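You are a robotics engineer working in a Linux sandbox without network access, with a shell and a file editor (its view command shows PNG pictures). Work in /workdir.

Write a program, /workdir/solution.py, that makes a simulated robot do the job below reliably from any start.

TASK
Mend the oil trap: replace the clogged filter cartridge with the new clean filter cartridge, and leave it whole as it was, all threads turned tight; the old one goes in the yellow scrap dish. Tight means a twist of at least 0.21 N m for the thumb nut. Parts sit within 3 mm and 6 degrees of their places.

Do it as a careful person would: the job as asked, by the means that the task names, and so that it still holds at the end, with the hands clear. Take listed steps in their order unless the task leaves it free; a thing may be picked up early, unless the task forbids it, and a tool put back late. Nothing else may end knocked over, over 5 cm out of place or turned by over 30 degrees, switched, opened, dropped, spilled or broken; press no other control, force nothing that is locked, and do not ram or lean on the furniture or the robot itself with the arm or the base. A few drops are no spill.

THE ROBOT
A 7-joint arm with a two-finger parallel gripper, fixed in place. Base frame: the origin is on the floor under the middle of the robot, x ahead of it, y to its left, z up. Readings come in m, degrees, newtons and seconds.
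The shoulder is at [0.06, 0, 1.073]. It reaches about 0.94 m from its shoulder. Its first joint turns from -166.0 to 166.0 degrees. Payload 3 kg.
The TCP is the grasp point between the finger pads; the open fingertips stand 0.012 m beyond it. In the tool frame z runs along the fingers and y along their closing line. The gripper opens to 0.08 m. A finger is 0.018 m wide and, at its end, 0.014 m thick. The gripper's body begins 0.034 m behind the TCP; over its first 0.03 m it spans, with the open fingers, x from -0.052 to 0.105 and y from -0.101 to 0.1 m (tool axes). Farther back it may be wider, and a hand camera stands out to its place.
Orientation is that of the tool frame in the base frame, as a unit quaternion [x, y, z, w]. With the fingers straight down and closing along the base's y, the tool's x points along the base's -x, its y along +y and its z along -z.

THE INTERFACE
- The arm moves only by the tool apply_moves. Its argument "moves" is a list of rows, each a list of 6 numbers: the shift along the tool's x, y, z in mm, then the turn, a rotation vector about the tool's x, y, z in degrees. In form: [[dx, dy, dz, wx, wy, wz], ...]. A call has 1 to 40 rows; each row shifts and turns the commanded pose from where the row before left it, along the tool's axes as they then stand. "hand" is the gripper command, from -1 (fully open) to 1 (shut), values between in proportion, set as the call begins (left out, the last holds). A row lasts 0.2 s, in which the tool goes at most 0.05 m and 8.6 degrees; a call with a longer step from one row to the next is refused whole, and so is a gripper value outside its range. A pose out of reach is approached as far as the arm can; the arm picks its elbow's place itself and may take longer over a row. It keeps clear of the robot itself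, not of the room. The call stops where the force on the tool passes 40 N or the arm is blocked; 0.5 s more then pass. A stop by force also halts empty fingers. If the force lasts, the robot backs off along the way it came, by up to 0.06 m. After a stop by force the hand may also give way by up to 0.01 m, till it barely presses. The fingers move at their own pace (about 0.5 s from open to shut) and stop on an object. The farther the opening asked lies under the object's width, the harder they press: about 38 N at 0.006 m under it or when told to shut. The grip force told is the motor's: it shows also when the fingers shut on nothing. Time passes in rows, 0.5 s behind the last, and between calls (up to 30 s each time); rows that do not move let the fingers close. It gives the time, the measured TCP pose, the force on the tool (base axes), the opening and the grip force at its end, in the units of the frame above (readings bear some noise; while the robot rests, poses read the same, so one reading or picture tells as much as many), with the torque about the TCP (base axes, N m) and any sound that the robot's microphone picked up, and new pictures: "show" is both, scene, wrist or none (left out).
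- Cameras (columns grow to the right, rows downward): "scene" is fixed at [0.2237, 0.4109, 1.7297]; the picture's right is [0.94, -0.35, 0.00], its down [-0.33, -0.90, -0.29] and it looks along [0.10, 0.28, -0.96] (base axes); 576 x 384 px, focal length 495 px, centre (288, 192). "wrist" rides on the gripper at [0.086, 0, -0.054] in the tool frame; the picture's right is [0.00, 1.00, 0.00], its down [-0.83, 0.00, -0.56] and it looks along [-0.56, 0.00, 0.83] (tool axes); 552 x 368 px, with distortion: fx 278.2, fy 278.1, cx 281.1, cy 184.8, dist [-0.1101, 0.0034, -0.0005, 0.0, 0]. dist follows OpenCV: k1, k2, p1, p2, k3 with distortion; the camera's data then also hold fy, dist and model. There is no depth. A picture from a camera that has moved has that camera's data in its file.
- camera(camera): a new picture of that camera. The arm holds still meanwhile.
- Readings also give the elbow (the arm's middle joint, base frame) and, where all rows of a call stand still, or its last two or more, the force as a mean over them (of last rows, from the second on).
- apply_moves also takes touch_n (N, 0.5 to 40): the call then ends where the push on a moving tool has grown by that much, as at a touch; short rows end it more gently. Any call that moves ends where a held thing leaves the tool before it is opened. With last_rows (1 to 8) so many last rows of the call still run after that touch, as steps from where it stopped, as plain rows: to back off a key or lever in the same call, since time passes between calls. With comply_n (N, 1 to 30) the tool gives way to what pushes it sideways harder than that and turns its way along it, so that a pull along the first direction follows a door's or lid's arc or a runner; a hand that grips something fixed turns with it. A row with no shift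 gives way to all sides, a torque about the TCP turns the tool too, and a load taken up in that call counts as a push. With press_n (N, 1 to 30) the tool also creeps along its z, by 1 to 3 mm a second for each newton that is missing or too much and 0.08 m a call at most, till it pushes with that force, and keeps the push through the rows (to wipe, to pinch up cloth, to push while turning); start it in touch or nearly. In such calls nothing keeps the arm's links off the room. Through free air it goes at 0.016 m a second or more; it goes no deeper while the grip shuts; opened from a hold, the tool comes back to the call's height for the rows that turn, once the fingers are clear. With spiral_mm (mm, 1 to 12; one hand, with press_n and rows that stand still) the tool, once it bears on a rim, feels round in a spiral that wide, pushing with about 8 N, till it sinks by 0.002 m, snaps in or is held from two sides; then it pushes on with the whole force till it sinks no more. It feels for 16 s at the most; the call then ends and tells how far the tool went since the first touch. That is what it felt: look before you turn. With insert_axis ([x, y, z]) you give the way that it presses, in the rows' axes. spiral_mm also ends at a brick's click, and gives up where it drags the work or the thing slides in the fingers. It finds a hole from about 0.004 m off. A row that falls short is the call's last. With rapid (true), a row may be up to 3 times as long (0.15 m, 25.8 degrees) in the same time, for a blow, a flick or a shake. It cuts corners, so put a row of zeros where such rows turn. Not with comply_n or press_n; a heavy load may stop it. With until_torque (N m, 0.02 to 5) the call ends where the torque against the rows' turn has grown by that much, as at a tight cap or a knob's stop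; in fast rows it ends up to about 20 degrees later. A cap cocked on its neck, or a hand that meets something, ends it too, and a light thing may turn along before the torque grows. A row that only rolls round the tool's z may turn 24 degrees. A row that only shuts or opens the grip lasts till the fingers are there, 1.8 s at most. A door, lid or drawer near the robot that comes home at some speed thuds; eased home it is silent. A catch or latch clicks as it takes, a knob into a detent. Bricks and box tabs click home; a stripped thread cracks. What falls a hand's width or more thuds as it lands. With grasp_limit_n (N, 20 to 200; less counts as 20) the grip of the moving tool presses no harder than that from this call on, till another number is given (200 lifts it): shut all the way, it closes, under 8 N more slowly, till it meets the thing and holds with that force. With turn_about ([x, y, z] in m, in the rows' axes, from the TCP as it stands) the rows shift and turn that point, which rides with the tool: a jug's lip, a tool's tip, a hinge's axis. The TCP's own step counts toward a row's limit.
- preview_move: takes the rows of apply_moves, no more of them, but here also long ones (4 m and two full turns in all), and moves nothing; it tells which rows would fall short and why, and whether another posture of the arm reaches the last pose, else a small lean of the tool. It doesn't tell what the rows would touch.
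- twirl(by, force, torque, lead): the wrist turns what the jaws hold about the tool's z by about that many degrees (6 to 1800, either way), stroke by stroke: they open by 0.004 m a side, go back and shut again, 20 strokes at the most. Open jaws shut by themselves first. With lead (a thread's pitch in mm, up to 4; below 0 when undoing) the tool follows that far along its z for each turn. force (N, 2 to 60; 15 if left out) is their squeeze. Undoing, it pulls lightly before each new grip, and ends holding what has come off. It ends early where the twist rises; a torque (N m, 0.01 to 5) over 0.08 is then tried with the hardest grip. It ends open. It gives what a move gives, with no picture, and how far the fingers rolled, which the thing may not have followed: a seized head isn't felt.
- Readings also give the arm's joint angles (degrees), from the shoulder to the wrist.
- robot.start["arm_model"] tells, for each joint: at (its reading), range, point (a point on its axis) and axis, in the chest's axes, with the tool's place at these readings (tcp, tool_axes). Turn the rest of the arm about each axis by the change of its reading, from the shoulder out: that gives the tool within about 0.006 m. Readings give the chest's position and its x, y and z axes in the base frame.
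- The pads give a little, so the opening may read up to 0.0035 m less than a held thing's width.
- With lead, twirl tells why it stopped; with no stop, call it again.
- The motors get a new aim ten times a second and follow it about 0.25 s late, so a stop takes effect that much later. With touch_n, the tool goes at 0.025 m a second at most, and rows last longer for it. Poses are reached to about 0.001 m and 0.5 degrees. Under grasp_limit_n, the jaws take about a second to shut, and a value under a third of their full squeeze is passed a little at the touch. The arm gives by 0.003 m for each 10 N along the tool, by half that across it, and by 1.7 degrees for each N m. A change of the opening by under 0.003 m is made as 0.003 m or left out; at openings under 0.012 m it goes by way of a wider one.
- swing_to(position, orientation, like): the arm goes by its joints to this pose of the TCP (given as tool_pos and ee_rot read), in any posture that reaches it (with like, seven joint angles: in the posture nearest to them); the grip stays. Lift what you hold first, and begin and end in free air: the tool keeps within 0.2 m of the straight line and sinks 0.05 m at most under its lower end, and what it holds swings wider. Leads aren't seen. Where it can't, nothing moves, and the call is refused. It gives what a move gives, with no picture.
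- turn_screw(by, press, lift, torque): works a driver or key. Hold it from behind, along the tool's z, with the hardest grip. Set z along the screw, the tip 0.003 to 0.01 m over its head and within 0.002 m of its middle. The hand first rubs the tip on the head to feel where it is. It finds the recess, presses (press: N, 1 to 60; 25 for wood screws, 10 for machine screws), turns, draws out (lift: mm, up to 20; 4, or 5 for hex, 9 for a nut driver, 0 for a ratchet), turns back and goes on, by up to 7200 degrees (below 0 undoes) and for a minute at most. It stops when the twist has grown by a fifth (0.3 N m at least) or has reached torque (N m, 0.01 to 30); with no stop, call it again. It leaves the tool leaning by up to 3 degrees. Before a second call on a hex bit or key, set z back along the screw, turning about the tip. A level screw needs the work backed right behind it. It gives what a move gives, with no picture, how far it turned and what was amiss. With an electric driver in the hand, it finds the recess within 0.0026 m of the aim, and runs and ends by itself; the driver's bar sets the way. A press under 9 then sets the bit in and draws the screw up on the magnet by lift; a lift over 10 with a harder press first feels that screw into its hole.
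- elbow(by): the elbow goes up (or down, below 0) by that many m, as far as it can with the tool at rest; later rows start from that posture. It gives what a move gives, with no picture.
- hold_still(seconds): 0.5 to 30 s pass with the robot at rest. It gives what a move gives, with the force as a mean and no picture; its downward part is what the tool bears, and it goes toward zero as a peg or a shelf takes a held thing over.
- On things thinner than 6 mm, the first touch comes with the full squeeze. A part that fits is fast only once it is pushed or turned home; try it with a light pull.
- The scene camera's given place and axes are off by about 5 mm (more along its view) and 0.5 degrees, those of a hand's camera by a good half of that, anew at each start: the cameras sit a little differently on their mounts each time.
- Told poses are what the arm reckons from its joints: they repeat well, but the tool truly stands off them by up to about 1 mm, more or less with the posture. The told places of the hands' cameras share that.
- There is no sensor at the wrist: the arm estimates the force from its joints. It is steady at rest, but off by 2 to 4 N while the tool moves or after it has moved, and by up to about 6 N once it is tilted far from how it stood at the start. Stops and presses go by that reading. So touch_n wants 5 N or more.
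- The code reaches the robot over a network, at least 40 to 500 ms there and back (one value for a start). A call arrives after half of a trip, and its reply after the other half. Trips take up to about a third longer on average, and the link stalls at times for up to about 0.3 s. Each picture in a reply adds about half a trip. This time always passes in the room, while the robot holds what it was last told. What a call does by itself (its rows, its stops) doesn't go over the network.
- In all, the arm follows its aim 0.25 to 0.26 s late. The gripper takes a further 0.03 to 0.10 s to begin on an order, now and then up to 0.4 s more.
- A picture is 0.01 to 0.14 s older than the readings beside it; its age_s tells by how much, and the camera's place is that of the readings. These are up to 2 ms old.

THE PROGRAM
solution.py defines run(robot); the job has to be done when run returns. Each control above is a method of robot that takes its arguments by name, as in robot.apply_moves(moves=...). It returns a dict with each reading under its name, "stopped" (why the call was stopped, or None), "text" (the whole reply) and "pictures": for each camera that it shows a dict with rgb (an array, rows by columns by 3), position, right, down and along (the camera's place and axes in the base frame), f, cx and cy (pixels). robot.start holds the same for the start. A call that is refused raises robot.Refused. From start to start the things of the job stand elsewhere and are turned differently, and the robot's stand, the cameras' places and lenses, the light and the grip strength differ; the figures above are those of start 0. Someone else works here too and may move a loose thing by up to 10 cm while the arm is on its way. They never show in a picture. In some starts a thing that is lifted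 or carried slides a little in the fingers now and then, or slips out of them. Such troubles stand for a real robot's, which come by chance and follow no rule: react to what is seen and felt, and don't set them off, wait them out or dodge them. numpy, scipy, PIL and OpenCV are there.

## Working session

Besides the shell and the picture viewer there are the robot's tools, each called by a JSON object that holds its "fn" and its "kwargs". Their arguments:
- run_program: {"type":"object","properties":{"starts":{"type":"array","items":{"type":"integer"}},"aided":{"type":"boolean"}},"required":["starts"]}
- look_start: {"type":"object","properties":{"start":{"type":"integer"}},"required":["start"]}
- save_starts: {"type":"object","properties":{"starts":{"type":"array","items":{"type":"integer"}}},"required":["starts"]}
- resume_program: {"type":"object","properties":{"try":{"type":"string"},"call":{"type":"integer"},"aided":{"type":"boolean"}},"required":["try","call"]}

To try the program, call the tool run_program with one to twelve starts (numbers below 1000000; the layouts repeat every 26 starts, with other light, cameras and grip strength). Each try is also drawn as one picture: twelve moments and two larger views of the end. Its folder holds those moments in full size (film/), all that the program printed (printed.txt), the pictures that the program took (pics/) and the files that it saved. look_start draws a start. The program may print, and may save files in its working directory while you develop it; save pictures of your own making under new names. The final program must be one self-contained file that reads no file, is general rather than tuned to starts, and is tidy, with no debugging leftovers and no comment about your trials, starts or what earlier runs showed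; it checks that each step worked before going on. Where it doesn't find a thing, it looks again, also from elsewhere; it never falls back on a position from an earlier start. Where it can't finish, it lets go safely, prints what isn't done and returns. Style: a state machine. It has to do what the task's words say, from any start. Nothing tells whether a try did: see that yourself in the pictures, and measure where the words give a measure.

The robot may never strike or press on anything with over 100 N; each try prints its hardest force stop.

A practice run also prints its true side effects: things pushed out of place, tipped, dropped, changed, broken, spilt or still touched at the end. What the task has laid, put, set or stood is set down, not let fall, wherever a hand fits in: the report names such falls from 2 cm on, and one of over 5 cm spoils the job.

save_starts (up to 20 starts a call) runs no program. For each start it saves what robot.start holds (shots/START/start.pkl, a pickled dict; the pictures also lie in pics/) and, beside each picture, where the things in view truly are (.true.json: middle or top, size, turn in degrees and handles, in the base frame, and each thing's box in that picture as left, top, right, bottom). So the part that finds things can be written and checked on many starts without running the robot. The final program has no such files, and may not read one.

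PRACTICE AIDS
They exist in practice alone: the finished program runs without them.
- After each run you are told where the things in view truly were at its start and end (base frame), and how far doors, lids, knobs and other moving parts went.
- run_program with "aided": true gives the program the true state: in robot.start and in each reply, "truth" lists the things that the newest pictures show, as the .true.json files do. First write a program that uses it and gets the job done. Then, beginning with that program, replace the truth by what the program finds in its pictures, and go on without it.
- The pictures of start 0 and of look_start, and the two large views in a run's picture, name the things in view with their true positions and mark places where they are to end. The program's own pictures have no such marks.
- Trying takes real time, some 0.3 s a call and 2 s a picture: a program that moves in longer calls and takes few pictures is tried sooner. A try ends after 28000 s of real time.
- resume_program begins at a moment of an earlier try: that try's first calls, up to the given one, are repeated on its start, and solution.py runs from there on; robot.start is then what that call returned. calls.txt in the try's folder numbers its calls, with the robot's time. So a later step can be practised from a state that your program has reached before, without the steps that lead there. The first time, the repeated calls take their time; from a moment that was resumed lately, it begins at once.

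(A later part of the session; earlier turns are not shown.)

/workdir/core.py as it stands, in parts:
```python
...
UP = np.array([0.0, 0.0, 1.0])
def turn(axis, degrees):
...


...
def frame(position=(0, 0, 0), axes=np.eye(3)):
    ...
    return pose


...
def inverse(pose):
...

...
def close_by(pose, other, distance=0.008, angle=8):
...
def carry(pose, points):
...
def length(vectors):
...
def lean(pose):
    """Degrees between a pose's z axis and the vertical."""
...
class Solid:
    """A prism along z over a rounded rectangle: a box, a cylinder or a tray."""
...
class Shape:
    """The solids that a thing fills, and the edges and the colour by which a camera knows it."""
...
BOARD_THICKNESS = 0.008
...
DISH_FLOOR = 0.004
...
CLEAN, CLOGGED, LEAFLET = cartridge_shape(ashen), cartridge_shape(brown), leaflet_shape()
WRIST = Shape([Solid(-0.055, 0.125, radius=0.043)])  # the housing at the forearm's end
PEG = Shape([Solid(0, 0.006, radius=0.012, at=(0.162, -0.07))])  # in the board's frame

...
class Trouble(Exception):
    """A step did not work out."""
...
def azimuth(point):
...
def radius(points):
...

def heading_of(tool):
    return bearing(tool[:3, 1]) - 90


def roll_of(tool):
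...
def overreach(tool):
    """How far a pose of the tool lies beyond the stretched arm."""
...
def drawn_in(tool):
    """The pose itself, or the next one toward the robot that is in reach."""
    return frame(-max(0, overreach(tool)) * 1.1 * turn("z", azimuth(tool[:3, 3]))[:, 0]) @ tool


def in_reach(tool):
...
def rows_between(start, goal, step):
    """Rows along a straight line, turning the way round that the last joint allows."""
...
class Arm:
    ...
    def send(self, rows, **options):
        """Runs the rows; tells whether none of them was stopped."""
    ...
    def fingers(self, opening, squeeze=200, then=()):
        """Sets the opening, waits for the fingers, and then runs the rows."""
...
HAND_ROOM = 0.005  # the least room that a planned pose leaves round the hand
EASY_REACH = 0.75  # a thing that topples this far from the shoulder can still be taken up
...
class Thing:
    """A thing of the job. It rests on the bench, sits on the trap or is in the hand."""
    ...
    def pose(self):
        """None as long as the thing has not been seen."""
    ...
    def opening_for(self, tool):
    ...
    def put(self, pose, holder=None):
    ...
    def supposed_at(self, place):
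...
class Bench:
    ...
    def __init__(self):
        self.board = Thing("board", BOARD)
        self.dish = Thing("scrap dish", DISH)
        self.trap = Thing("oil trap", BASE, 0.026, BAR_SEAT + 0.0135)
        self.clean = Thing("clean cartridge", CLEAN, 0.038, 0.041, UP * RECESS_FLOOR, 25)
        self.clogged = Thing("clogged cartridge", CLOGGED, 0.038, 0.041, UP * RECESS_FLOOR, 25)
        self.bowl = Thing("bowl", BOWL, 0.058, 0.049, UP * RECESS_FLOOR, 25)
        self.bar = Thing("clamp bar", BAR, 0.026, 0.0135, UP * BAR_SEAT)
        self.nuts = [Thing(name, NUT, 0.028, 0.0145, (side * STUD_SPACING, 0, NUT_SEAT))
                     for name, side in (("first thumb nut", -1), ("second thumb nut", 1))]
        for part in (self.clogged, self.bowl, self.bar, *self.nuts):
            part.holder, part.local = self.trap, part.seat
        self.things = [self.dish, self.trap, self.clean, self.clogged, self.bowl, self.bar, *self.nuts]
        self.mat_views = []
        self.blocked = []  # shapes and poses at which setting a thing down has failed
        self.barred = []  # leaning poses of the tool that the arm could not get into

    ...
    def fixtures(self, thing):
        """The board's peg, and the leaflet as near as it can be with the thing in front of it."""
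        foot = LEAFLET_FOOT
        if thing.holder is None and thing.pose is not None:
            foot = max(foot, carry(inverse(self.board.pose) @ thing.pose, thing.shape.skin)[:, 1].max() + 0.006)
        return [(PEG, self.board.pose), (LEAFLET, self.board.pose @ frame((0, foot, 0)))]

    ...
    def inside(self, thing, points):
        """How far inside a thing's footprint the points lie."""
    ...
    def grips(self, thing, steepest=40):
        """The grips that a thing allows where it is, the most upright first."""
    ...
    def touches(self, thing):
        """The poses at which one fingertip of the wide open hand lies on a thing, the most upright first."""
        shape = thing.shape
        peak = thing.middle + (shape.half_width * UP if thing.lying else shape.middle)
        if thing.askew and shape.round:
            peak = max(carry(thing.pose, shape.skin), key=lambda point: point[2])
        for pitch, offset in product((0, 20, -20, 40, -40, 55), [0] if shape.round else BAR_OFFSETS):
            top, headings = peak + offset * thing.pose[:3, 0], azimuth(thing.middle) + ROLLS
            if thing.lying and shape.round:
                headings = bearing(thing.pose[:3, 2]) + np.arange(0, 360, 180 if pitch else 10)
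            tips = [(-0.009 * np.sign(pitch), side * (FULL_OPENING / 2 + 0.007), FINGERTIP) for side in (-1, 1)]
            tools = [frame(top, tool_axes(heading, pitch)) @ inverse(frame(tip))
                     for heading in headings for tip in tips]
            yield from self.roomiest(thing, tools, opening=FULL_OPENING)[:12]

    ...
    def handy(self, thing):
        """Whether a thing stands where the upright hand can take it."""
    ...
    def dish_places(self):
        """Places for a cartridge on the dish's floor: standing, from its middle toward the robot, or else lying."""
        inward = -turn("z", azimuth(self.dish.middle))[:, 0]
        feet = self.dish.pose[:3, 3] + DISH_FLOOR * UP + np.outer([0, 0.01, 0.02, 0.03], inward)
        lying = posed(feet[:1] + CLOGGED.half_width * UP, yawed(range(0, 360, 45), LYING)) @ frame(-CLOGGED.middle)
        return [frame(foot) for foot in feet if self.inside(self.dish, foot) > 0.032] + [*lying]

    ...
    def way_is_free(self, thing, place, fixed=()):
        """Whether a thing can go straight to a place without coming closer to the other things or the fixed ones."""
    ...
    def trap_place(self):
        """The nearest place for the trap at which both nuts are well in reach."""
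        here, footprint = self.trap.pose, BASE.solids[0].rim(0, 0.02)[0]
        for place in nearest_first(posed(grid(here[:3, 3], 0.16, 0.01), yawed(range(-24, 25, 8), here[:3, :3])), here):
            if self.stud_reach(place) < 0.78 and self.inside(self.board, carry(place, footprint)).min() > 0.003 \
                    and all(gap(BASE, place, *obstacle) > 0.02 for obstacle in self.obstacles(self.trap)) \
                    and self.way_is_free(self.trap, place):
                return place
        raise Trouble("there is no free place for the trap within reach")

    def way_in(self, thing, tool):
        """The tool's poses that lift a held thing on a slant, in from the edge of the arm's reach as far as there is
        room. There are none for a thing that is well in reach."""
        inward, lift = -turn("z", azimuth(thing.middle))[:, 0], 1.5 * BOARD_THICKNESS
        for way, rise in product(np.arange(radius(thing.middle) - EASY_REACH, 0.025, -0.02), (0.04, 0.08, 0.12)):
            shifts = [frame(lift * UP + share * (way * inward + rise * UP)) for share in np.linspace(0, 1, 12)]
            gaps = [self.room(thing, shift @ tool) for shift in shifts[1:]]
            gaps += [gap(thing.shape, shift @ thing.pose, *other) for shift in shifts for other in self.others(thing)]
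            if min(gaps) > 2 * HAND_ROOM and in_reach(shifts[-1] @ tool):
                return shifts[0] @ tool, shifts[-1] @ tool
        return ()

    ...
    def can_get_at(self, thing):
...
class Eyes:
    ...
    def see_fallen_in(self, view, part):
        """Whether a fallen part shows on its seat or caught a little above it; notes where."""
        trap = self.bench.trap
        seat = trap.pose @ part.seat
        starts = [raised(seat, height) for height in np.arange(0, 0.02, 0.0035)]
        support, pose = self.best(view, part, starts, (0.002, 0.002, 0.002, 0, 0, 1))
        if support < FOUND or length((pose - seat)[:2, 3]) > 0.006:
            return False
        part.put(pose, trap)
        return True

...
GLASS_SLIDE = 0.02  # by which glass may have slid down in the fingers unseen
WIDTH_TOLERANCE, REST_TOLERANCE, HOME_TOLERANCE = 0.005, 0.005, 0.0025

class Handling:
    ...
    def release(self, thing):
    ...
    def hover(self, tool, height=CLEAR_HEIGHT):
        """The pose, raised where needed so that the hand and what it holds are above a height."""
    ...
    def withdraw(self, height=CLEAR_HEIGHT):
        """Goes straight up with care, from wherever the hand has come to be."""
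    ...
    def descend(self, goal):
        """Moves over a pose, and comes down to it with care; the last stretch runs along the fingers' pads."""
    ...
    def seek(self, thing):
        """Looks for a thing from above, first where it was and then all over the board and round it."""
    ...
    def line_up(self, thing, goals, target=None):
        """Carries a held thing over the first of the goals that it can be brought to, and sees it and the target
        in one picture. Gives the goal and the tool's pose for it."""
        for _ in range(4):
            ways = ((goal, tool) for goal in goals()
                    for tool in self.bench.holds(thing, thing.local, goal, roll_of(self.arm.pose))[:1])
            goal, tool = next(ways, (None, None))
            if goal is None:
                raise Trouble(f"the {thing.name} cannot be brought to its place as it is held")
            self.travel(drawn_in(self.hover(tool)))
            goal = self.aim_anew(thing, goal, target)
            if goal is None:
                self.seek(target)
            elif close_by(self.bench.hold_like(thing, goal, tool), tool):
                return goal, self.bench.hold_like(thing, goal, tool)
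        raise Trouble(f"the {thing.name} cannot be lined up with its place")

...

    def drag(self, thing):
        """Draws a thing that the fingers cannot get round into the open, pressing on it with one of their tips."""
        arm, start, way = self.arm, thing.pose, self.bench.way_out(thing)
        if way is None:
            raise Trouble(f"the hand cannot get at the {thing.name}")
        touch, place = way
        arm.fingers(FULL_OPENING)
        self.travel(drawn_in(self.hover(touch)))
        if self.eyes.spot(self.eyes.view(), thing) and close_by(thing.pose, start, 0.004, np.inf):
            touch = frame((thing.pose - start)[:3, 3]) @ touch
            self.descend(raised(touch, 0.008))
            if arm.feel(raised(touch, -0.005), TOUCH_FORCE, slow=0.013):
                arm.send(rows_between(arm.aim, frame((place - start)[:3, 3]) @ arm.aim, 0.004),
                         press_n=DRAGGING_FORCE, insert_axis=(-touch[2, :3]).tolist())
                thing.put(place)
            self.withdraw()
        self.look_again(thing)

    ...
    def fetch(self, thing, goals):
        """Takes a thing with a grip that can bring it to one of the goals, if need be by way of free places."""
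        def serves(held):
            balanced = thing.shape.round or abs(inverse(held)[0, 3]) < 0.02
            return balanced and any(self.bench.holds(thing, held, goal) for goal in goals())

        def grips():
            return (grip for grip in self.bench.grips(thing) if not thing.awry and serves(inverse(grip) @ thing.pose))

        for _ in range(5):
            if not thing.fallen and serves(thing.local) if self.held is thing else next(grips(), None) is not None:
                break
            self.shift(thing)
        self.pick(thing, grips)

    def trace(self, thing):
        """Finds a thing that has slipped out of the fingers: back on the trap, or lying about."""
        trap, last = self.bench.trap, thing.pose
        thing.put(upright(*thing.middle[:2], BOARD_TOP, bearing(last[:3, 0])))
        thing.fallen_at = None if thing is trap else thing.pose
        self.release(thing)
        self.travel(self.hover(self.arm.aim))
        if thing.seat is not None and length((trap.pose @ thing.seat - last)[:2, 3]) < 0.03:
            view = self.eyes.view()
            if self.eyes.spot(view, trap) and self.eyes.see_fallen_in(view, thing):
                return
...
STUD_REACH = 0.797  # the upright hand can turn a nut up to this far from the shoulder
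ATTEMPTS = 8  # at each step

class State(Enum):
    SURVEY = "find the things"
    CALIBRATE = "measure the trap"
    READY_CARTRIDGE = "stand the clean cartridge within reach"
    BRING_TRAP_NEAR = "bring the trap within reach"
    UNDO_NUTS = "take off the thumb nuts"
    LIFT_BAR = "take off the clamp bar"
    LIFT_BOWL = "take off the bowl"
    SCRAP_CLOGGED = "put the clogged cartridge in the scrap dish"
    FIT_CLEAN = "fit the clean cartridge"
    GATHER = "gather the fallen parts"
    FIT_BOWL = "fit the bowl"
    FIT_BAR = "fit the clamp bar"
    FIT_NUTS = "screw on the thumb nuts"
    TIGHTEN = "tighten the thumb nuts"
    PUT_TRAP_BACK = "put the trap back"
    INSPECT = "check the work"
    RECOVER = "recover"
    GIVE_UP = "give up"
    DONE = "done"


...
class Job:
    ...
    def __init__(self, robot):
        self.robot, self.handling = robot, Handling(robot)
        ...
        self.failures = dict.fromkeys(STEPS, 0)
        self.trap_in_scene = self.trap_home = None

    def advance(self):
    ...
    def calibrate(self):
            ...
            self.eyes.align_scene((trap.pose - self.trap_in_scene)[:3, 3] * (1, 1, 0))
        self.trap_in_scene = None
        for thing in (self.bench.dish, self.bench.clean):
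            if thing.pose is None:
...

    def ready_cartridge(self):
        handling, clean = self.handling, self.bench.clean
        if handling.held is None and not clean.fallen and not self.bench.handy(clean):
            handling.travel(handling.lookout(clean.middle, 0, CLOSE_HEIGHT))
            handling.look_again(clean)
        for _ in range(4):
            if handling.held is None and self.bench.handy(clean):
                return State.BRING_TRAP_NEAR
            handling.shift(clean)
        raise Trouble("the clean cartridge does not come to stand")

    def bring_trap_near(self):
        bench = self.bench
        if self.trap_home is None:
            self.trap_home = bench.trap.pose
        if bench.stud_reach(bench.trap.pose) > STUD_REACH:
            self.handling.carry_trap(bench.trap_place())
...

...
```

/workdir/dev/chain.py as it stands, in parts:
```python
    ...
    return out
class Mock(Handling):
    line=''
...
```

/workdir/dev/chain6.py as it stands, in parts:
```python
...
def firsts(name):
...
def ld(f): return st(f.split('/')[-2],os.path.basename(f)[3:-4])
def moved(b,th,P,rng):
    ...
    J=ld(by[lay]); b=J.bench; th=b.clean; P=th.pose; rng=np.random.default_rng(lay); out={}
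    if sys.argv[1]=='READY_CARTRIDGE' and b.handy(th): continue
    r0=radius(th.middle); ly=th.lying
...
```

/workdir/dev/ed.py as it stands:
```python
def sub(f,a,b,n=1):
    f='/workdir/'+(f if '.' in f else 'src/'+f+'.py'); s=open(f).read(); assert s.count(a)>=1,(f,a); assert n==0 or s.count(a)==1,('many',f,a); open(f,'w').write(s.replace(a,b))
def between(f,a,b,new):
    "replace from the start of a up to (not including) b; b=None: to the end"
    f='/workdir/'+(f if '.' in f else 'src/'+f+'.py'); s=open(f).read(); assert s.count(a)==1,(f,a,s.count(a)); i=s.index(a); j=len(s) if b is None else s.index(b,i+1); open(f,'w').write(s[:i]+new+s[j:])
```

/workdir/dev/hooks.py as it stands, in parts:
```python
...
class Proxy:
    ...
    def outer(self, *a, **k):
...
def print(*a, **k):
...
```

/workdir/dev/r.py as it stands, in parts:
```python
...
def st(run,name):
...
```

```bash
cd /workdir && python3 - <<'E'
import sys; sys.path.insert(0,'dev')
from ed import *
sub('f_bench','''        """The poses at which one fingertip of the wide open hand lies on a thing, the most upright first."""
        shape = thing.shape
''','''        """The poses at which one fingertip of the wide open hand lies on a thing, the most upright first. A leaning
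        fingertip would wedge in the bore of a standing cartridge."""
        shape = thing.shape
        pitches = [0] if shape in (CLEAN, CLOGGED) and not thing.lying else (0, 20, -20, 40, -40, 55)
''')
sub('f_bench','product((0, 20, -20, 40, -40, 55), [0] if shape.round','product(pitches, [0] if shape.round')
sub('f_bench','''        """The nearest place for the trap at which both nuts are well in reach."""''','''        """The nearest place for the trap at which both nuts are well in reach, and from where it does not keep the
        hand from the clean cartridge."""''')
sub('f_bench','''                    and self.way_is_free(self.trap, place):
                return place
        raise Trouble("there is no free place for the trap within reach")
''','''                    and self.way_is_free(self.trap, place):
                with self.trap.supposed_at(place):
                    room = max((self.room(self.clean, grip) for grip in self.grips(self.clean)), default=0)
                if room > 2 * HAND_ROOM:
                    return place
        raise Trouble("no place for the trap lets the hand get at both its nuts and the clean cartridge")
''')
sub('j_job','''        self.trap_in_scene = None
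        for thing in''','''        self.trap_in_scene, self.trap_home = None, trap.pose
        for thing in''')
sub('j_job','''        if self.trap_home is None:
            self.trap_home = bench.trap.pose
''','')
sub('j_job','''        handling, clean = self.handling, self.bench.clean
        if handling.held is None and not clean.fallen and not self.bench.handy(clean):
''','''        bench, handling, clean = self.bench, self.handling, self.bench.clean
        if handling.held is None and not clean.fallen and not bench.handy(clean):
''')
sub('j_job','''            if handling.held is None and self.bench.handy(clean):
                return State.BRING_TRAP_NEAR
''','''            if handling.held is None and bench.handy(clean):
                return State.BRING_TRAP_NEAR
            if handling.held is None and not bench.can_get_at(clean):
                handling.carry_trap(bench.trap_place())
''')
E
cat dev/chain3.py
cat > dev/chain7.py <<'E'
"planner-level: moved standing cartridge, whole ready_cartridge + bring_trap_near. chain7.py n"
__name__='x'
_a=sys.argv[0] if 'sys' in globals() else None
exec(open('/workdir/dev/chain6.py').read())
class Mock2(Mock):
    def travel(self,g): pass
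    def look_again(self,t): pass
    def carry_trap(self,place):
        trap=self.bench.trap
        if next((g for g in self.bench.grips(trap) if in_reach(place@inverse(trap.pose)@g)),None) is None: raise Trouble('G')
        self.line+='T%d>'%(1e3*length((place-trap.pose)[:3,3])); trap.put(place)
by=firsts('READY_CARTRIDGE'); tot={}
for lay in sorted(by):
    J=ld(by[lay]); b=J.bench; th=b.clean; P=th.pose; T=b.trap.pose; rng=np.random.default_rng(lay); out=[]
    if b.handy(th): continue
    H=J.handling; H.__class__=Mock2; tool=H.arm.pose
    for i in range(int(sys.argv[1])):
        b.trap.put(T); H.arm.pose=tool; th.put(moved(b,th,P,rng)); H.line=''; r=radius(th.middle); t0=time.time()
        if next(b.grips(th),None) is not None: tot['easy']=tot.get('easy',0)+1; continue
        try: J.ready_cartridge(); J.bring_trap_near(); k='ok'
        except Trouble as e: k=str(e)[:8]
        tot[k]=tot.get(k,0)+1; out.append('%d:%s%s(%ds)'%(r*1e3,H.line,k,time.time()-t0))
    print(lay,out,flush=True)
print(tot)
E
timeout 560 python3 dev/chain7.py 20
```

```text
"planner-level: the whole job from saved READY_CARTRIDGE states, with noise. chain3.py part parts [layout]"
__name__='x'
exec(open('/workdir/dev/chain.py').read())
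rng=np.random.default_rng(1)
class Noisy(Mock):
    def set_down(self,thing,goals,target=None):
        Mock.set_down(self,thing,goals,target)
        e=rng.normal(0,0.001,3)*(1,1,0)
        if thing.lying and thing.shape.round: e=e+np.cross(UP,thing.pose[:3,2])*rng.uniform(-0.008,0.008)
        thing.put(frame(e)@thing.pose)
    def carry_trap(self,place):
        trap=self.bench.trap
        self.pick(trap,lambda:(g for g in self.bench.grips(trap) if in_reach(place@inverse(trap.pose)@g))); trap.put(place); self.line+='T>'
    def seat(self,part,entry,rest=0,push=0):
        trap=self.bench.trap; self.fetch(part,lambda:[raised(trap.pose@part.seat,rest)]); part.holder,part.local=trap,part.seat; self.line+='s'
def undo(s,nut):
    s.arm.pose=s.bench.grip(nut,azimuth(nut.middle)-75,0); nut.put(nut.pose,s.arm)
Threads.undo=undo; Threads.tighten=Threads.nip_up=lambda s,n:None
fs=sorted(f for f in glob.glob('/workdir/runs/0[4-9]*/st_*_READY_CARTRIDGE.pkl') if f==min(glob.glob(os.path.dirname(f)+'/st_*_READY_CARTRIDGE.pkl')))
fs=[f for f in fs if f.split('/')[-2][:3] not in ('058','059','060')]
if sys.argv[3:]: fs=[f for f in fs if int(f.split('/')[-2].split('start')[1])%26==int(sys.argv[3])]*3
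for f in fs[int(sys.argv[1])::int(sys.argv[2])]:
    run=f.split('/')[-2]; J=st(run,os.path.basename(f)[3:-4]); H=J.handling; H.__class__=Noisy; H.line=''; t0=time.time()
    for t in J.bench.things:
        if not hasattr(t,'fallen_at'): t.fallen_at=None
    r='ok'
    try:
        while J.state is not State.INSPECT: J.state=getattr(J,J.state.name.lower())()
    except Trouble as e: r='FAIL %s %s'%(J.state.name,e)
    print(run,int(run.split('start')[1])%26,H.line,r,'%.0fs'%(time.time()-t0),flush=True)
0 ['885:no place(9s)', '870:no place(9s)', '869:no place(10s)', '854:no place(16s)', '895:no place(9s)', '866:no place(9s)', '887:no place(10s)']Traceback (most recent call last):
  File "/workdir/dev/chain7.py", line 20, in <module>
    try: J.ready_cartridge(); J.bring_trap_near(); k='ok'
         ~~~~~~~~~~~~~~~~~^^
  File "prog", line 2210, in ready_cartridge
  File "prog", line 1902, in shift
  File "prog", line 835, in go
  File "prog", line 813, in send
AttributeError: 'FakeRobot' object has no attribute 'apply_moves'
```

```bash
cd /workdir && sed -i 's/^class Mock(Handling):/Arm.go=lambda s,*p,**k:None\nHandling.check_hold=lambda s:None\nclass Mock(Handling):/' dev/chain.py && nproc && timeout 570 python3 dev/chain7.py 14
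```

```text
2
0 ['885:no place(9s)', '870:no place(9s)', '869:no place(10s)', '854:no place(14s)']
2 ['902:no place(19s)', '949:no place(22s)', '903:no place(20s)', '939:no place(20s)', '926:no place(19s)', '905:no place(19s)']
4 ['860:T80>0>ok(3s)', '884:no place(14s)', '894:no place(15s)', '899:no place(15s)']
7 ['916:no place(24s)', '876:T14>0>ok(3s)', '829:T14>0>ok(28s)', '884:no place(26s)', '894:no place(26s)', '914:no place(26s)']
11 ['911:no place(30s)', '885:no place(28s)', '883:no place(29s)', '888:no place(29s)', '889:no place(29s)']
18 []
19 ['848:T22>0>ok(7s)', '890:no place(18s)', '851:T36>0>ok(22s)']
```

View /workdir/runs/089_start542/film.png

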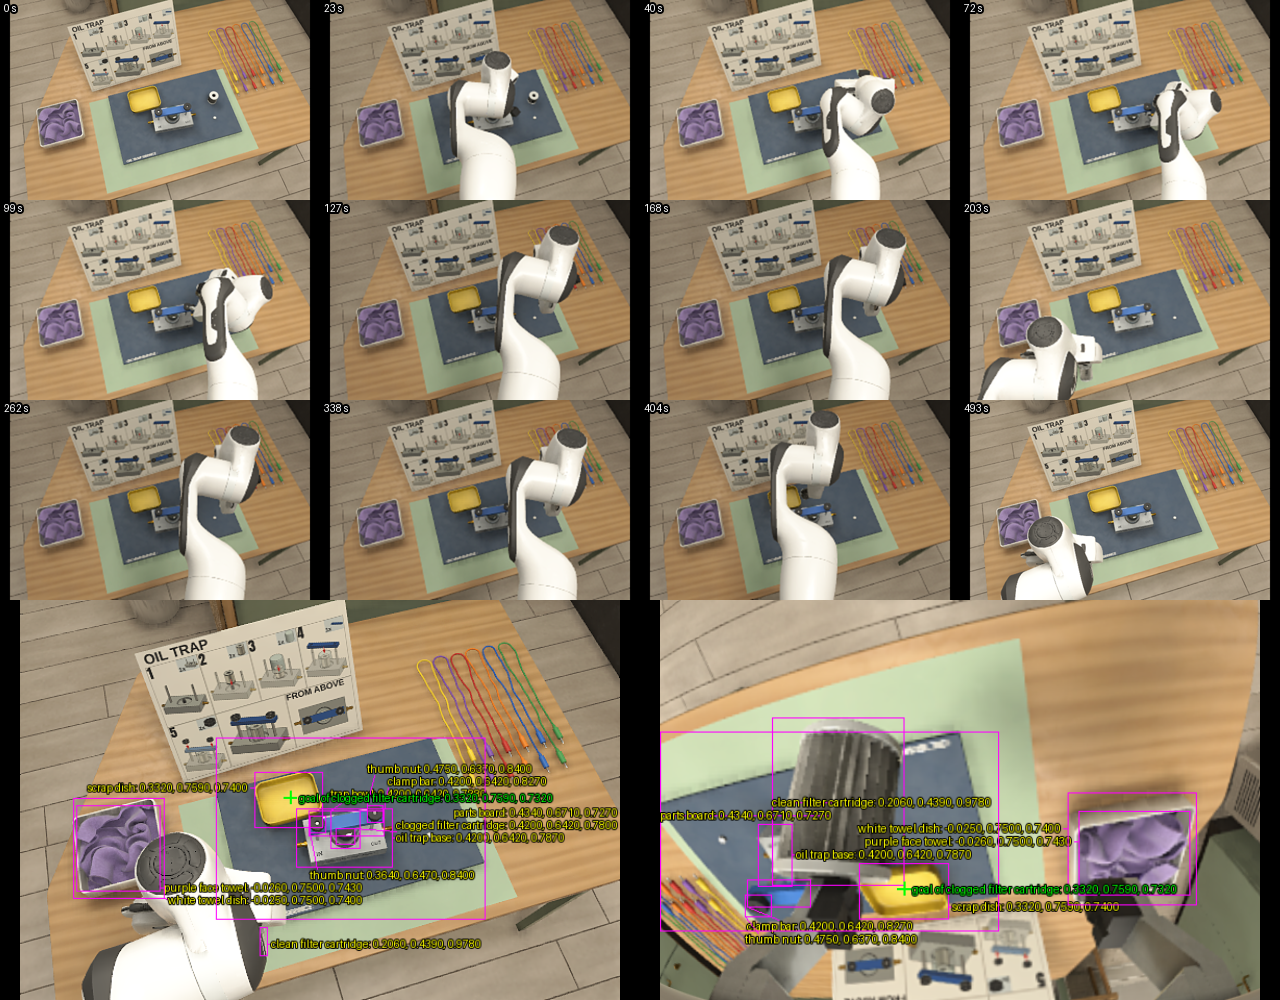

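```bash
cd /workdir && cat dev/hooks.py | sed -n 1,200p; cat dev/mk.py
```

```text
# ---------------------------------------------------------------- DEV HOOKS
import pickle, time, os, traceback
np.set_printoptions(precision=1, suppress=True, linewidth=200)
TRUE = {'scrap dish': 'yellow scrap dish', 'oil trap': 'oil trap base', 'clean cartridge': 'clean filter cartridge',
        'clogged cartridge': 'clogged filter cartridge', 'bowl': 'trap bowl', 'clamp bar': 'clamp bar',
        'first thumb nut': 'thumb nut', 'second thumb nut': 'thumb nut'}
class Dev: n = 0; t = 0; truth = []; job = None; last = {}; pic = None
def log(*a):
    with open('log.txt', 'a') as f: print(f'[{Dev.n} {Dev.t:.0f}]', *a, file=f)
def resid(thing, pose=None):
    pose = thing.pose if pose is None else pose
    ts = [t for t in Dev.truth if t['name'] == TRUE.get(thing.name)]
    if pose is None or not ts: return 'at %s' % (None if pose is None else pose[:3, 3] * 1e3)
    m = carry(pose, thing.shape.middle)
    if 'top' in ts[0]: m = pose[:3, 3] + UP * DISH_FLOOR
    t = min(ts, key=lambda t: length(m - t.get('centre', t.get('top'))))
    e = (m - t.get('centre', t.get('top'))) * 1e3
    s = f"err {e} tilt {lean(pose):.1f}/{t.get('tilt')}"
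    if not thing.shape.round: s += f" dyaw {wrap(bearing(pose[:3, 0]) - t['yaw'], 180):.1f}"
    if thing.shape is NUT: s += f" yaw {t['yaw']}"
    if thing.holder is Dev.job.arm: s += f" tool-err {Dev.job.arm.pose[:3, :3].T @ e} local {thing.local[:3, 3] * 1e3}"
    return s
def snapshot(job):
    b = job.bench
    things = {t.name: dict({k: v for k, v in vars(t).items() if k in ('local', 'seat', 'fallen_at', 'outlined')},
                           holder=None if t.holder is None else getattr(t.holder, 'name', 'arm')) for t in b.things + [b.board]}
    plain = lambda o: {k: v for k, v in vars(o).items() if v is None or isinstance(v, (np.ndarray, float, int, set, str))}
    return dict(things=things, corr=dict(job.eyes.corrections), eyes=plain(job.eyes), arm=plain(job.arm), job=plain(job),
                threads=plain(job.threads), state=job.state.name, step=job.step.name, truth=Dev.truth, n=Dev.n)
def restore(job, s, folder):
    b = job.bench; by = {t.name: t for t in b.things + [b.board]}; by['arm'] = job.arm; by[None] = None
    for name, d in s['things'].items(): vars(by[name]).update(dict(d, holder=by[d['holder']]))
    job.eyes.corrections = dict(s['corr'])
    for o, k in ((job.eyes, 'eyes'), (job.arm, 'arm'), (job, 'job'), (job.threads, 'threads')): vars(o).update(s[k])
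    job.state, job.step = State[s['state']], State[s['step']]
    if os.path.exists(folder + '/mat.pkl'):
        for picture, pose in pickle.load(open(folder + '/mat.pkl', 'rb')):
            v = View(picture); v.pose = pose; v.picture = picture; b.mat_views.append(v)
def watch(o):
    "logs true things that are not where the program thinks"
    b, arm = Dev.job.bench, Dev.job.arm
    if Dev.job.eyes.depth_doubt or 'tool_pos' not in o: return
    tool = frame(o['tool_pos'], Rotation.from_quat(o['ee_rot']).as_matrix())
    for thing in b.things:
        ts = [t for t in Dev.truth if t['name'] == TRUE[thing.name]]
        if thing.pose is None or not ts: continue
        carried = thing.holder is arm or thing.holder is not None and thing.holder.holder is arm
        if carried and thing.holder is not arm: continue
        pose = tool @ thing.local if carried else thing.pose
        m = carry(pose, thing.shape.middle) if thing is not b.dish else pose[:3, 3] + UP * DISH_FLOOR
        t = min(ts, key=lambda t: length(m - t.get('centre', t.get('top'))))
        e = (t.get('centre', t.get('top')) - m) * 1e3
        if thing.shape is NUT and len(ts) < 2 and length(e) > 30: continue
        now = np.r_[tool[:3, :3].T @ e if carried else e, t.get('tilt', 0) - lean(pose)]
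        was = Dev.last.get(thing.name, np.zeros(4))
        if length(now - was) > (2.2 if carried else 4) and length(now) > 2.2: log('!! TRUE', thing.name, 'in hand' if carried else 'at rest', now, t.get('centre'), t.get('tilt'), t.get('yaw'))
        if length(now - was) > (2.2 if carried else 4): Dev.last[thing.name] = now
class Proxy:
    def __init__(s, robot): s.robot, s.start, s.Refused = robot, robot.start, robot.Refused
    def __getattr__(s, name):
        def call(**kw):
            Dev.n += 1
            try: o = getattr(s.robot, name)(**kw)
            except s.Refused as e: log('REFUSED', name, e); raise
            Dev.t = o.get('time_s', Dev.t); Dev.truth = o.get('truth', Dev.truth)
            with open('raw.pk', 'ab') as f: pickle.dump((Dev.n, name, kw, {k: v for k, v in o.items() if k != 'pictures'}), f)
            watch(o)
            if name == 'camera': Dev.pic = o['pictures'][kw['camera']]
            else:
                std = ('time_s', 'tool_pos', 'ee_rot', 'wrist_force', 'moment', 'width', 'grip_force', 'joint angles', 'elbow', 'chest position', 'chest axes', "joints allow a turn about the tool's z of", 'mean force', 'truth', 'stops so far')
                rows = kw.pop('moves', [])
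                log('  .', name[:5], len(rows), np.sum(rows, 0) if rows else '', {k: np.round(v, 2).tolist() for k, v in kw.items()}, '->', np.array(o.get('tool_pos', 0)) * 1e3, 'F', o.get('wrist_force'), 'w', o.get('width'),
                    [l[:150] for l in o['text'].split('\n') if l.split(':')[0] not in std])
            return o
        return call
def hook(cls, name, describe):
    inner = getattr(cls, name)
    def outer(self, *a, **k):
        t0 = time.process_time(); r = inner(self, *a, **k); d = describe(self, r, *a, **k)
        if d is not None: log(name, d, '(%.1fs)' % (time.process_time() - t0))
        return r
    setattr(cls, name, outer)
def saved(eyes, view, camera='wrist'):
    view.picture = Dev.pic
    pickle.dump(dict(snapshot(Dev.job), camera=camera), open(f'v_{Dev.n:03d}.pkl', 'wb'))
def bested(eyes, r, view, thing, *a, **k): Dev.last.setdefault('best', []).append(round(float(r[0]), 2))
def supports(): return Dev.last.pop('best', [])
def install():
    hook(Eyes, 'view', saved); hook(Eyes, 'best', bested)
    hook(Eyes, 'spot', lambda s, r, view, thing, *a, **k: f'{thing.name} {r:.2f} {supports()} {resid(thing)}')
    hook(Eyes, 'spot_tumbled', lambda s, r, looks, thing, c, reach: f'{thing.name} {r:.2f} {supports()} {resid(thing)} round {c.round(4).tolist()} {reach}')
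    hook(Eyes, 'see_held', lambda s, r, view, thing: f'{thing.name} {r} {supports()} {resid(thing)}')
    hook(Eyes, 'see_seated', lambda s, r, view, thing, *a: f'{thing.name} {r} {supports()} {resid(thing)}')
    hook(Eyes, 'calibrate', lambda s, r, looks: f'{r} {np.array(row_between(np.eye(4), s.corrections["wrist"])).round(2).tolist()} {resid(s.bench.trap)}')
    hook(Threads, 'gauge', lambda s, r, nut, *a: f'{nut.name} height {height_of(nut) * 1e3:.2f} {resid(nut)}')
    hook(Handling, 'clasp', lambda s, r, thing: f'{thing.name} w {s.arm.width} {resid(thing)}')
    hook(Handling, 'lower', lambda s, r, thing, *a: f'{thing.name} above {r * 1e3:.1f} {resid(thing)}')
    hook(Handling, 'let_go', lambda s, r, thing, *a: f'{thing.name} {resid(thing)}')
    hook(Handling, 'seek', lambda s, r, thing, *a: f'{thing.name} {resid(thing)}')
def run(robot):
    install(); Dev.truth = robot.start.get('truth', []); t0 = time.time()
    job = Dev.job = Job(Proxy(robot)); mats = 0
    if RESUME and robot.start['time_s'] > 0:
        s = pickle.load(open(RESUME, 'rb')); restore(job, s, os.path.dirname(RESUME)); Dev.n = s['n']
        if 'st_off' in RESUME: job.arm.note(robot.start); job.arm.aim = job.arm.pose
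    try:
        while job.state is not State.DONE and job.state.name != STOP:
            log('=====', job.state.name); pickle.dump(snapshot(job), open(f'st_{Dev.n:03d}_{job.state.name}.pkl', 'wb'))
            if len(job.bench.mat_views) != mats:
                mats = len(job.bench.mat_views); pickle.dump([(v.picture, v.pose) for v in job.bench.mat_views], open('mat.pkl', 'wb'))
            job.advance()
    except Exception:
        print(traceback.format_exc()[-900:]); log(traceback.format_exc())
    print(f'calls {Dev.n} sim {Dev.t:.0f}s real {time.time() - t0:.0f}s cpu {time.process_time():.0f}s')
_print = print
def print(*a, **k):
    if 'file' not in k: log('PRINT', *a)
    _print(*a, **k)
"usage: mk.py [resume=runs/..../st_x.pkl] [stop=STATE] [extra=file.py] | final"
import sys,glob,os
src=''.join(open(f).read() for f in sorted(glob.glob('/workdir/src/*.py')))
open('/workdir/core.py','w').write(src)
o=dict(a.split('=') for a in sys.argv[1:] if '=' in a)
if 'final' not in sys.argv:
    r=o.get('resume'); r=r and os.path.abspath(glob.glob(r)[0])
    src+=open('/workdir/dev/hooks.py').read()+f"\nRESUME={r!r}\nSTOP={o.get('stop')!r}\n"
    if 'extra' in o: src+=open(o['extra']).read()
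compile(src,'s','exec'); open('/workdir/solution.py','w').write(src); print(len(src.split('\n')),'lines')
```

```bash
cd /workdir && grep -n "PEG\|trap_home" src/*.py && python3 - <<'E'
import sys; sys.path.insert(0,'dev')
from ed import *
sub('b_parts','''PEG = Shape([Solid(0, 0.006, radius=0.012, at=(0.162, -0.07))])  # in the board's frame''','''PEG = Shape([Solid(0, 0.006, radius=0.012)])  # on the board; twice its real width, for the doubt about its place''')
sub('f_bench','''        for part in (self.clogged, self.bowl, self.bar, *self.nuts):
            part.holder, part.local = self.trap, part.seat
''','''        for part in (self.clogged, self.bowl, self.bar, *self.nuts):
            part.holder, part.local = self.trap, part.seat
        self.peg = Thing("board's peg", PEG, 0.024)
        self.peg.holder, self.peg.local = self.board, frame((0.162, -0.07, 0))
''')
sub('f_bench','[(PEG, self.board.pose), ','[(PEG, self.peg.pose), ')
sub('h_hand','''    def drag(self, thing):''','''    def slide_board(self, point):
        """Slides the board by its peg until that is at a point; the trap shows how all that stands on it has gone."""
        arm, bench, peg, start = self.arm, self.bench, self.bench.peg, self.bench.trap.pose
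        shift = frame(point - peg.middle)
        grip = next((grip for grip in bench.grips(peg, 20) if in_reach(shift @ grip)), None)
        if grip is None:
            raise Trouble(f"the hand cannot get at the {peg.name}")
        arm.fingers(peg.opening_for(grip))
        self.travel(drawn_in(self.hover(grip)))
        self.descend(grip)
        arm.fingers(0)
        if arm.width > WIDTH_TOLERANCE:
            arm.send(rows_between(arm.aim, shift @ arm.aim, 0.004))
        self.release(peg)
        self.withdraw()
        self.seek(bench.trap)
        for thing in (bench.board, bench.dish, bench.clean, bench.clogged):
            if thing.holder is None:
                thing.put(bench.trap.pose @ inverse(start) @ thing.pose)
        if length(point - peg.middle) > BOARD_TOLERANCE:
            raise Trouble("the board has not come along")

    def drag(self, thing):''')
sub('h_hand','WIDTH_TOLERANCE, REST_TOLERANCE, HOME_TOLERANCE = 0.005, 0.005, 0.0025','WIDTH_TOLERANCE, REST_TOLERANCE, HOME_TOLERANCE, BOARD_TOLERANCE = 0.005, 0.005, 0.0025, 0.015')
sub('j_job','''ATTEMPTS = 8''','''BOARD_PULL = 0.08  # by which the board is drawn in where the clean cartridge is out of reach on it
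ATTEMPTS = 8''')
sub('j_job','''    INSPECT = "check''','''    PUT_BOARD_BACK = "put the board back"
    INSPECT = "check''')
sub('j_job','''        self.trap_in_scene = self.trap_home = None
''','''        self.trap_in_scene = None
        self.trap_home = self.peg_home = None  # the trap's pose on the board, and where the board's peg stood
''')
sub('j_job','''        self.trap_in_scene, self.trap_home = None, trap.pose
''','''        self.trap_in_scene = None
        self.trap_home, self.peg_home = inverse(self.bench.board.pose) @ trap.pose, self.bench.peg.middle
''')
sub('j_job','''        for _ in range(4):
            if handling.held is None and bench.handy(clean):
                return State.BRING_TRAP_NEAR
            if handling.held is None and not bench.can_get_at(clean):
                handling.carry_trap(bench.trap_place())
            handling.shift(clean)
        raise Trouble("the clean cartridge does not come to stand")
''','''        for _ in range(5):
            if handling.held is None and bench.handy(clean):
                return State.BRING_TRAP_NEAR
            if handling.held or bench.can_get_at(clean):
                handling.shift(clean)
            elif self.board_at_home() and bench.inside(bench.board, clean.middle) > 0 \\
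                    and radius(clean.middle) > EASY_REACH:
                handling.slide_board(self.peg_home + BOARD_PULL * inward(self.peg_home))
                handling.seek(clean)
            else:
                handling.carry_trap(bench.trap_place())
        raise Trouble("the clean cartridge does not come to stand")

    def board_at_home(self):
        return length(self.bench.peg.middle - self.peg_home) <= BOARD_TOLERANCE
''')
sub('j_job','''        trap = self.bench.trap
        if not close_by(trap.pose, self.trap_home, 0.01, 6) and self.bench.way_is_free(trap, self.trap_home):
            self.handling.carry_trap(self.trap_home)
        return State.INSPECT
''','''        trap, home = self.bench.trap, self.bench.board.pose @ self.trap_home
        if not close_by(trap.pose, home, 0.01, 6) and self.bench.way_is_free(trap, home):
            self.handling.carry_trap(home)
        return State.PUT_BOARD_BACK

    def put_board_back(self):
        if not self.board_at_home():
            self.handling.slide_board(self.peg_home)
        return State.INSPECT
''')
sub('e_arm','''def heading_of(tool):''','''def inward(point):
    return -turn("z", azimuth(point))[:, 0]


def heading_of(tool):''')
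sub('e_arm','''frame(-max(0, overreach(tool)) * 1.1 * turn("z", azimuth(tool[:3, 3]))[:, 0]) @ tool''','''frame(max(0, overreach(tool)) * 1.1 * inward(tool[:3, 3])) @ tool''')
sub('f_bench','''        inward = -turn("z", azimuth(self.dish.middle))[:, 0]
        feet = self.dish.pose[:3, 3] + DISH_FLOOR * UP + np.outer([0, 0.01, 0.02, 0.03], inward)''','''        feet = self.dish.pose[:3, 3] + DISH_FLOOR * UP + np.outer([0, 0.01, 0.02, 0.03], inward(self.dish.middle))''')
sub('f_bench','''        inward, lift = -turn("z", azimuth(thing.middle))[:, 0], 1.5 * BOARD_THICKNESS''','''        toward, lift = inward(thing.middle), 1.5 * BOARD_THICKNESS''')
sub('f_bench','(way * inward + rise * UP)','(way * toward + rise * UP)')
E
python3 - <<'E'
import re
p='/workdir/dev/hooks.py'; s=open(p).read()
s=s.replace("""    job.state, job.step = State[s['state']], State[s['step']]
""","""    job.state, job.step = State[s['state']], State[s['step']]
    if 'peg_home' not in s['job'] and b.board.pose is not None and b.trap.pose is not None:
        job.trap_home = inverse(b.board.pose) @ (b.trap.pose if job.trap_home is None else job.trap_home); job.peg_home = b.peg.middle
""")
open(p,'w').write(s)
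E
cat > /tmp/t.py <<'E'
import sys; sys.argv=['x']
exec(open('/workdir/dev/chain6.py').read())
by=firsts('READY_CARTRIDGE')
for lay in sorted(by):
    J=ld(by[lay]); b=J.bench; g=next(b.grips(b.peg,20),None)
    print(lay,'clean r %.3f'%radius(b.clean.middle),carry(inverse(b.board.pose),b.clean.middle),'peg r %.3f'%radius(b.peg.middle),None if g is None else ('lean %d roll %d room %.3f z %.4f'%(lean(g),roll_of(g),b.room(b.peg,g),g[2,3])), 'dir',inward(b.peg.middle)@b.board.pose[:3,:3])
E
python3 /tmp/t.py
```

```text
src/b_parts.py:147:PEG = Shape([Solid(0, 0.006, radius=0.012, at=(0.162, -0.07))])  # in the board's frame
src/f_bench.py:150:        return [(PEG, self.board.pose), (LEAFLET, self.board.pose @ frame((0, foot, 0)))]
src/j_job.py:43:        self.trap_in_scene = self.trap_home = None
src/j_job.py:92:        self.trap_in_scene, self.trap_home = None, trap.pose
src/j_job.py:191:        if not close_by(trap.pose, self.trap_home, 0.01, 6) and self.bench.way_is_free(trap, self.trap_home):
src/j_job.py:192:            self.handling.carry_trap(self.trap_home)
0 clean r 0.816 [ 0.28 -0.09  0.01] peg r 0.757 lean 180 roll 123 room 0.007 z 0.7415 dir [-0.55 -0.83  0.  ]
1 clean r 0.534 [ 0.12 -0.03  0.03] peg r 0.491 lean 159 roll 81 room 0.007 z 0.7439 dir [ 0.15 -0.99 -0.  ]
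2 clean r 0.870 [0.14 0.04 0.02] peg r 0.792 None dir [-0.59 -0.81  0.  ]
3 clean r 0.704 [ 0.1  -0.04  0.03] peg r 0.725 lean 180 roll 132 room 0.007 z 0.7415 dir [-0.68 -0.74 -0.  ]
4 clean r 0.836 [ 0.22 -0.02  0.02] peg r 0.760 lean 179 roll 121 room 0.007 z 0.7415 dir [-0.52 -0.86 -0.  ]
5 clean r 0.734 [ 0.12 -0.06  0.03] peg r 0.755 None dir [-0.67 -0.74  0.  ]
6 clean r 0.627 [ 0.11 -0.08  0.03] peg r 0.673 lean 169 roll -42 room 0.007 z 0.7429 dir [-0.74 -0.67 -0.  ]
7 clean r 0.839 [ 0.17 -0.01  0.03] peg r 0.786 None dir [-0.63 -0.78  0.  ]
8 clean r 0.645 [ 0.01 -0.03  0.02] peg r 0.535 lean 179 roll 63 room 0.007 z 0.7415 dir [ 0.45 -0.89  0.  ]
9 clean r 0.754 [ 0.13 -0.06  0.02] peg r 0.761 None dir [-0.61 -0.79  0.  ]
10 clean r 0.637 [ 0.04 -0.08  0.02] peg r 0.688 None dir [-0.41 -0.91 -0.  ]
11 clean r 0.868 [ 0.24 -0.02  0.03] peg r 0.776 lean 180 roll 136 room 0.007 z 0.7415 dir [-0.72 -0.69 -0.  ]
12 clean r 0.703 [ 0.22 -0.05  0.02] peg r 0.644 None dir [-0.71 -0.71  0.  ]
13 clean r 0.784 [ 0.17 -0.03  0.02] peg r 0.743 None dir [-0.66 -0.75  0.  ]
14 clean r 0.792 [ 0.21 -0.03  0.02] peg r 0.731 lean 159 roll 119 room 0.007 z 0.7439 dir [-0.49 -0.87 -0.  ]
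15 clean r 0.585 [ 0.03 -0.07  0.02] peg r 0.647 lean 179 roll 122 room 0.007 z 0.7415 dir [-0.53 -0.85  0.  ]
16 clean r 0.785 [0.17 0.01 0.02] peg r 0.716 None dir [-0.57 -0.82  0.  ]
17 clean r 0.788 [ 0.24 -0.09  0.02] peg r 0.745 lean 180 roll 130 room 0.007 z 0.7415 dir [-0.65 -0.76  0.  ]
18 clean r 0.800 [ 0.23 -0.07  0.03] peg r 0.769 lean 180 roll 115 room 0.007 z 0.7415 dir [-0.43 -0.9   0.  ]
19 clean r 0.860 [0.19 0.03 0.03] peg r 0.762 lean 159 roll 120 room 0.006 z 0.7439 dir [-0.51 -0.86 -0.  ]
20 clean r 0.731 [ 0.24 -0.07  0.03] peg r 0.675 None dir [-0.62 -0.79 -0.  ]
21 clean r 0.502 [ 0.   -0.05  0.03] peg r 0.586 None dir [-0.71 -0.7  -0.  ]
22 clean r 0.876 [0.18 0.01 0.03] peg r 0.803 None dir [-0.67 -0.75 -0.  ]
23 clean r 0.696 [ 0.1  -0.05  0.02] peg r 0.719 lean 180 roll 129 room 0.007 z 0.7415 dir [-0.64 -0.77  0.  ]
24 clean r 0.752 [ 0.2  -0.06  0.03] peg r 0.724 None dir [-0.46 -0.89 -0.  ]
25 clean r 0.721 [ 0.24 -0.07  0.02] peg r 0.680 lean 179 roll 121 room 0.007 z 0.7415 dir [-0.53 -0.85  0.  ]
```

```bash
cd /workdir && cat > /tmp/t.py <<'E'
import sys; sys.path.insert(0,"/workdir/dev")
from r import *
for run,n in (('089_start539','022_READY'),('089_start542','021_READY')):
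    J=st(run,n); b=J.bench; g=next(b.grips(b.peg,20),None)
    print(run,'clean r %.3f'%radius(b.clean.middle),carry(inverse(b.board.pose),b.clean.middle),carry(inverse(b.board.pose),b.trap.middle),'peg r %.3f'%radius(b.peg.middle),None if g is None else ('lean %d roll %d room %.3f z %.4f'%(lean(g),roll_of(g),b.room(b.peg,g),g[2,3])),b.can_get_at(b.clean))
E
python3 /tmp/t.py; python3 dev/mk.py resume=runs/089_start539/st_022_READY_CARTRIDGE.pkl
```

```text
089_start539 clean r 0.933 [0.18 0.11 0.02] [ 0.01 -0.02  0.06] peg r 0.762 lean 179 roll 120 room 0.007 z 0.7415 False
089_start542 clean r 0.836 [0.11 0.01 0.02] [-0.01 -0.03  0.06] peg r 0.803 None False
2524 lines
```

{"fn": "resume_program", "kwargs": {"try": "089_start539", "call": 22, "aided": true}}

```text
start 539: the program ran to its end; ended at 1103 s after 436 calls; force stops 0; side effects: none; picture: runs/090_start539/film.png
truly, at the start (base frame, m): oil trap base middle [0.354, 0.68, 0.787], turned 37.0 degrees; clean filter cartridge middle [0.538, 0.716, 0.753], turned -4.0 degrees; trap bowl middle [0.354, 0.68, 0.788], turned 37.0 degrees; clamp bar middle [0.354, 0.68, 0.827], turned 37.0 degrees; thumb nut middle [0.309, 0.646, 0.84], turned 37.0 degrees; thumb nut middle [0.398, 0.713, 0.84], turned 37.0 degrees; clogged filter cartridge middle [0.354, 0.68, 0.78], turned 37.0 degrees; yellow scrap dish top [0.163, 0.798, 0.732], turned -4.0 degrees
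truly, at the end (base frame, m): oil trap base middle [0.35, 0.677, 0.787], turned 34.0 degrees; clean filter cartridge middle [0.35, 0.677, 0.78], turned -46.0 degrees; trap bowl middle [0.35, 0.677, 0.788], turned -17.0 degrees; clamp bar middle [0.35, 0.677, 0.827], turned 33.0 degrees; thumb nut middle [0.303, 0.646, 0.84], turned -136.0 degrees; thumb nut middle [0.397, 0.708, 0.84], turned -74.0 degrees; clogged filter cartridge middle [0.16, 0.798, 0.757], turned 51.0 degrees; yellow scrap dish top [0.16, 0.797, 0.732], turned -5.0 degrees; parts board middle [0.343, 0.702, 0.727], turned -5.0 degrees; scrap dish middle [0.16, 0.797, 0.74], turned -5.0 degrees
The oil trap is mended, and the clogged cartridge is in the scrap dish.
calls 458 sim 1102s real 1315s cpu 42s
```

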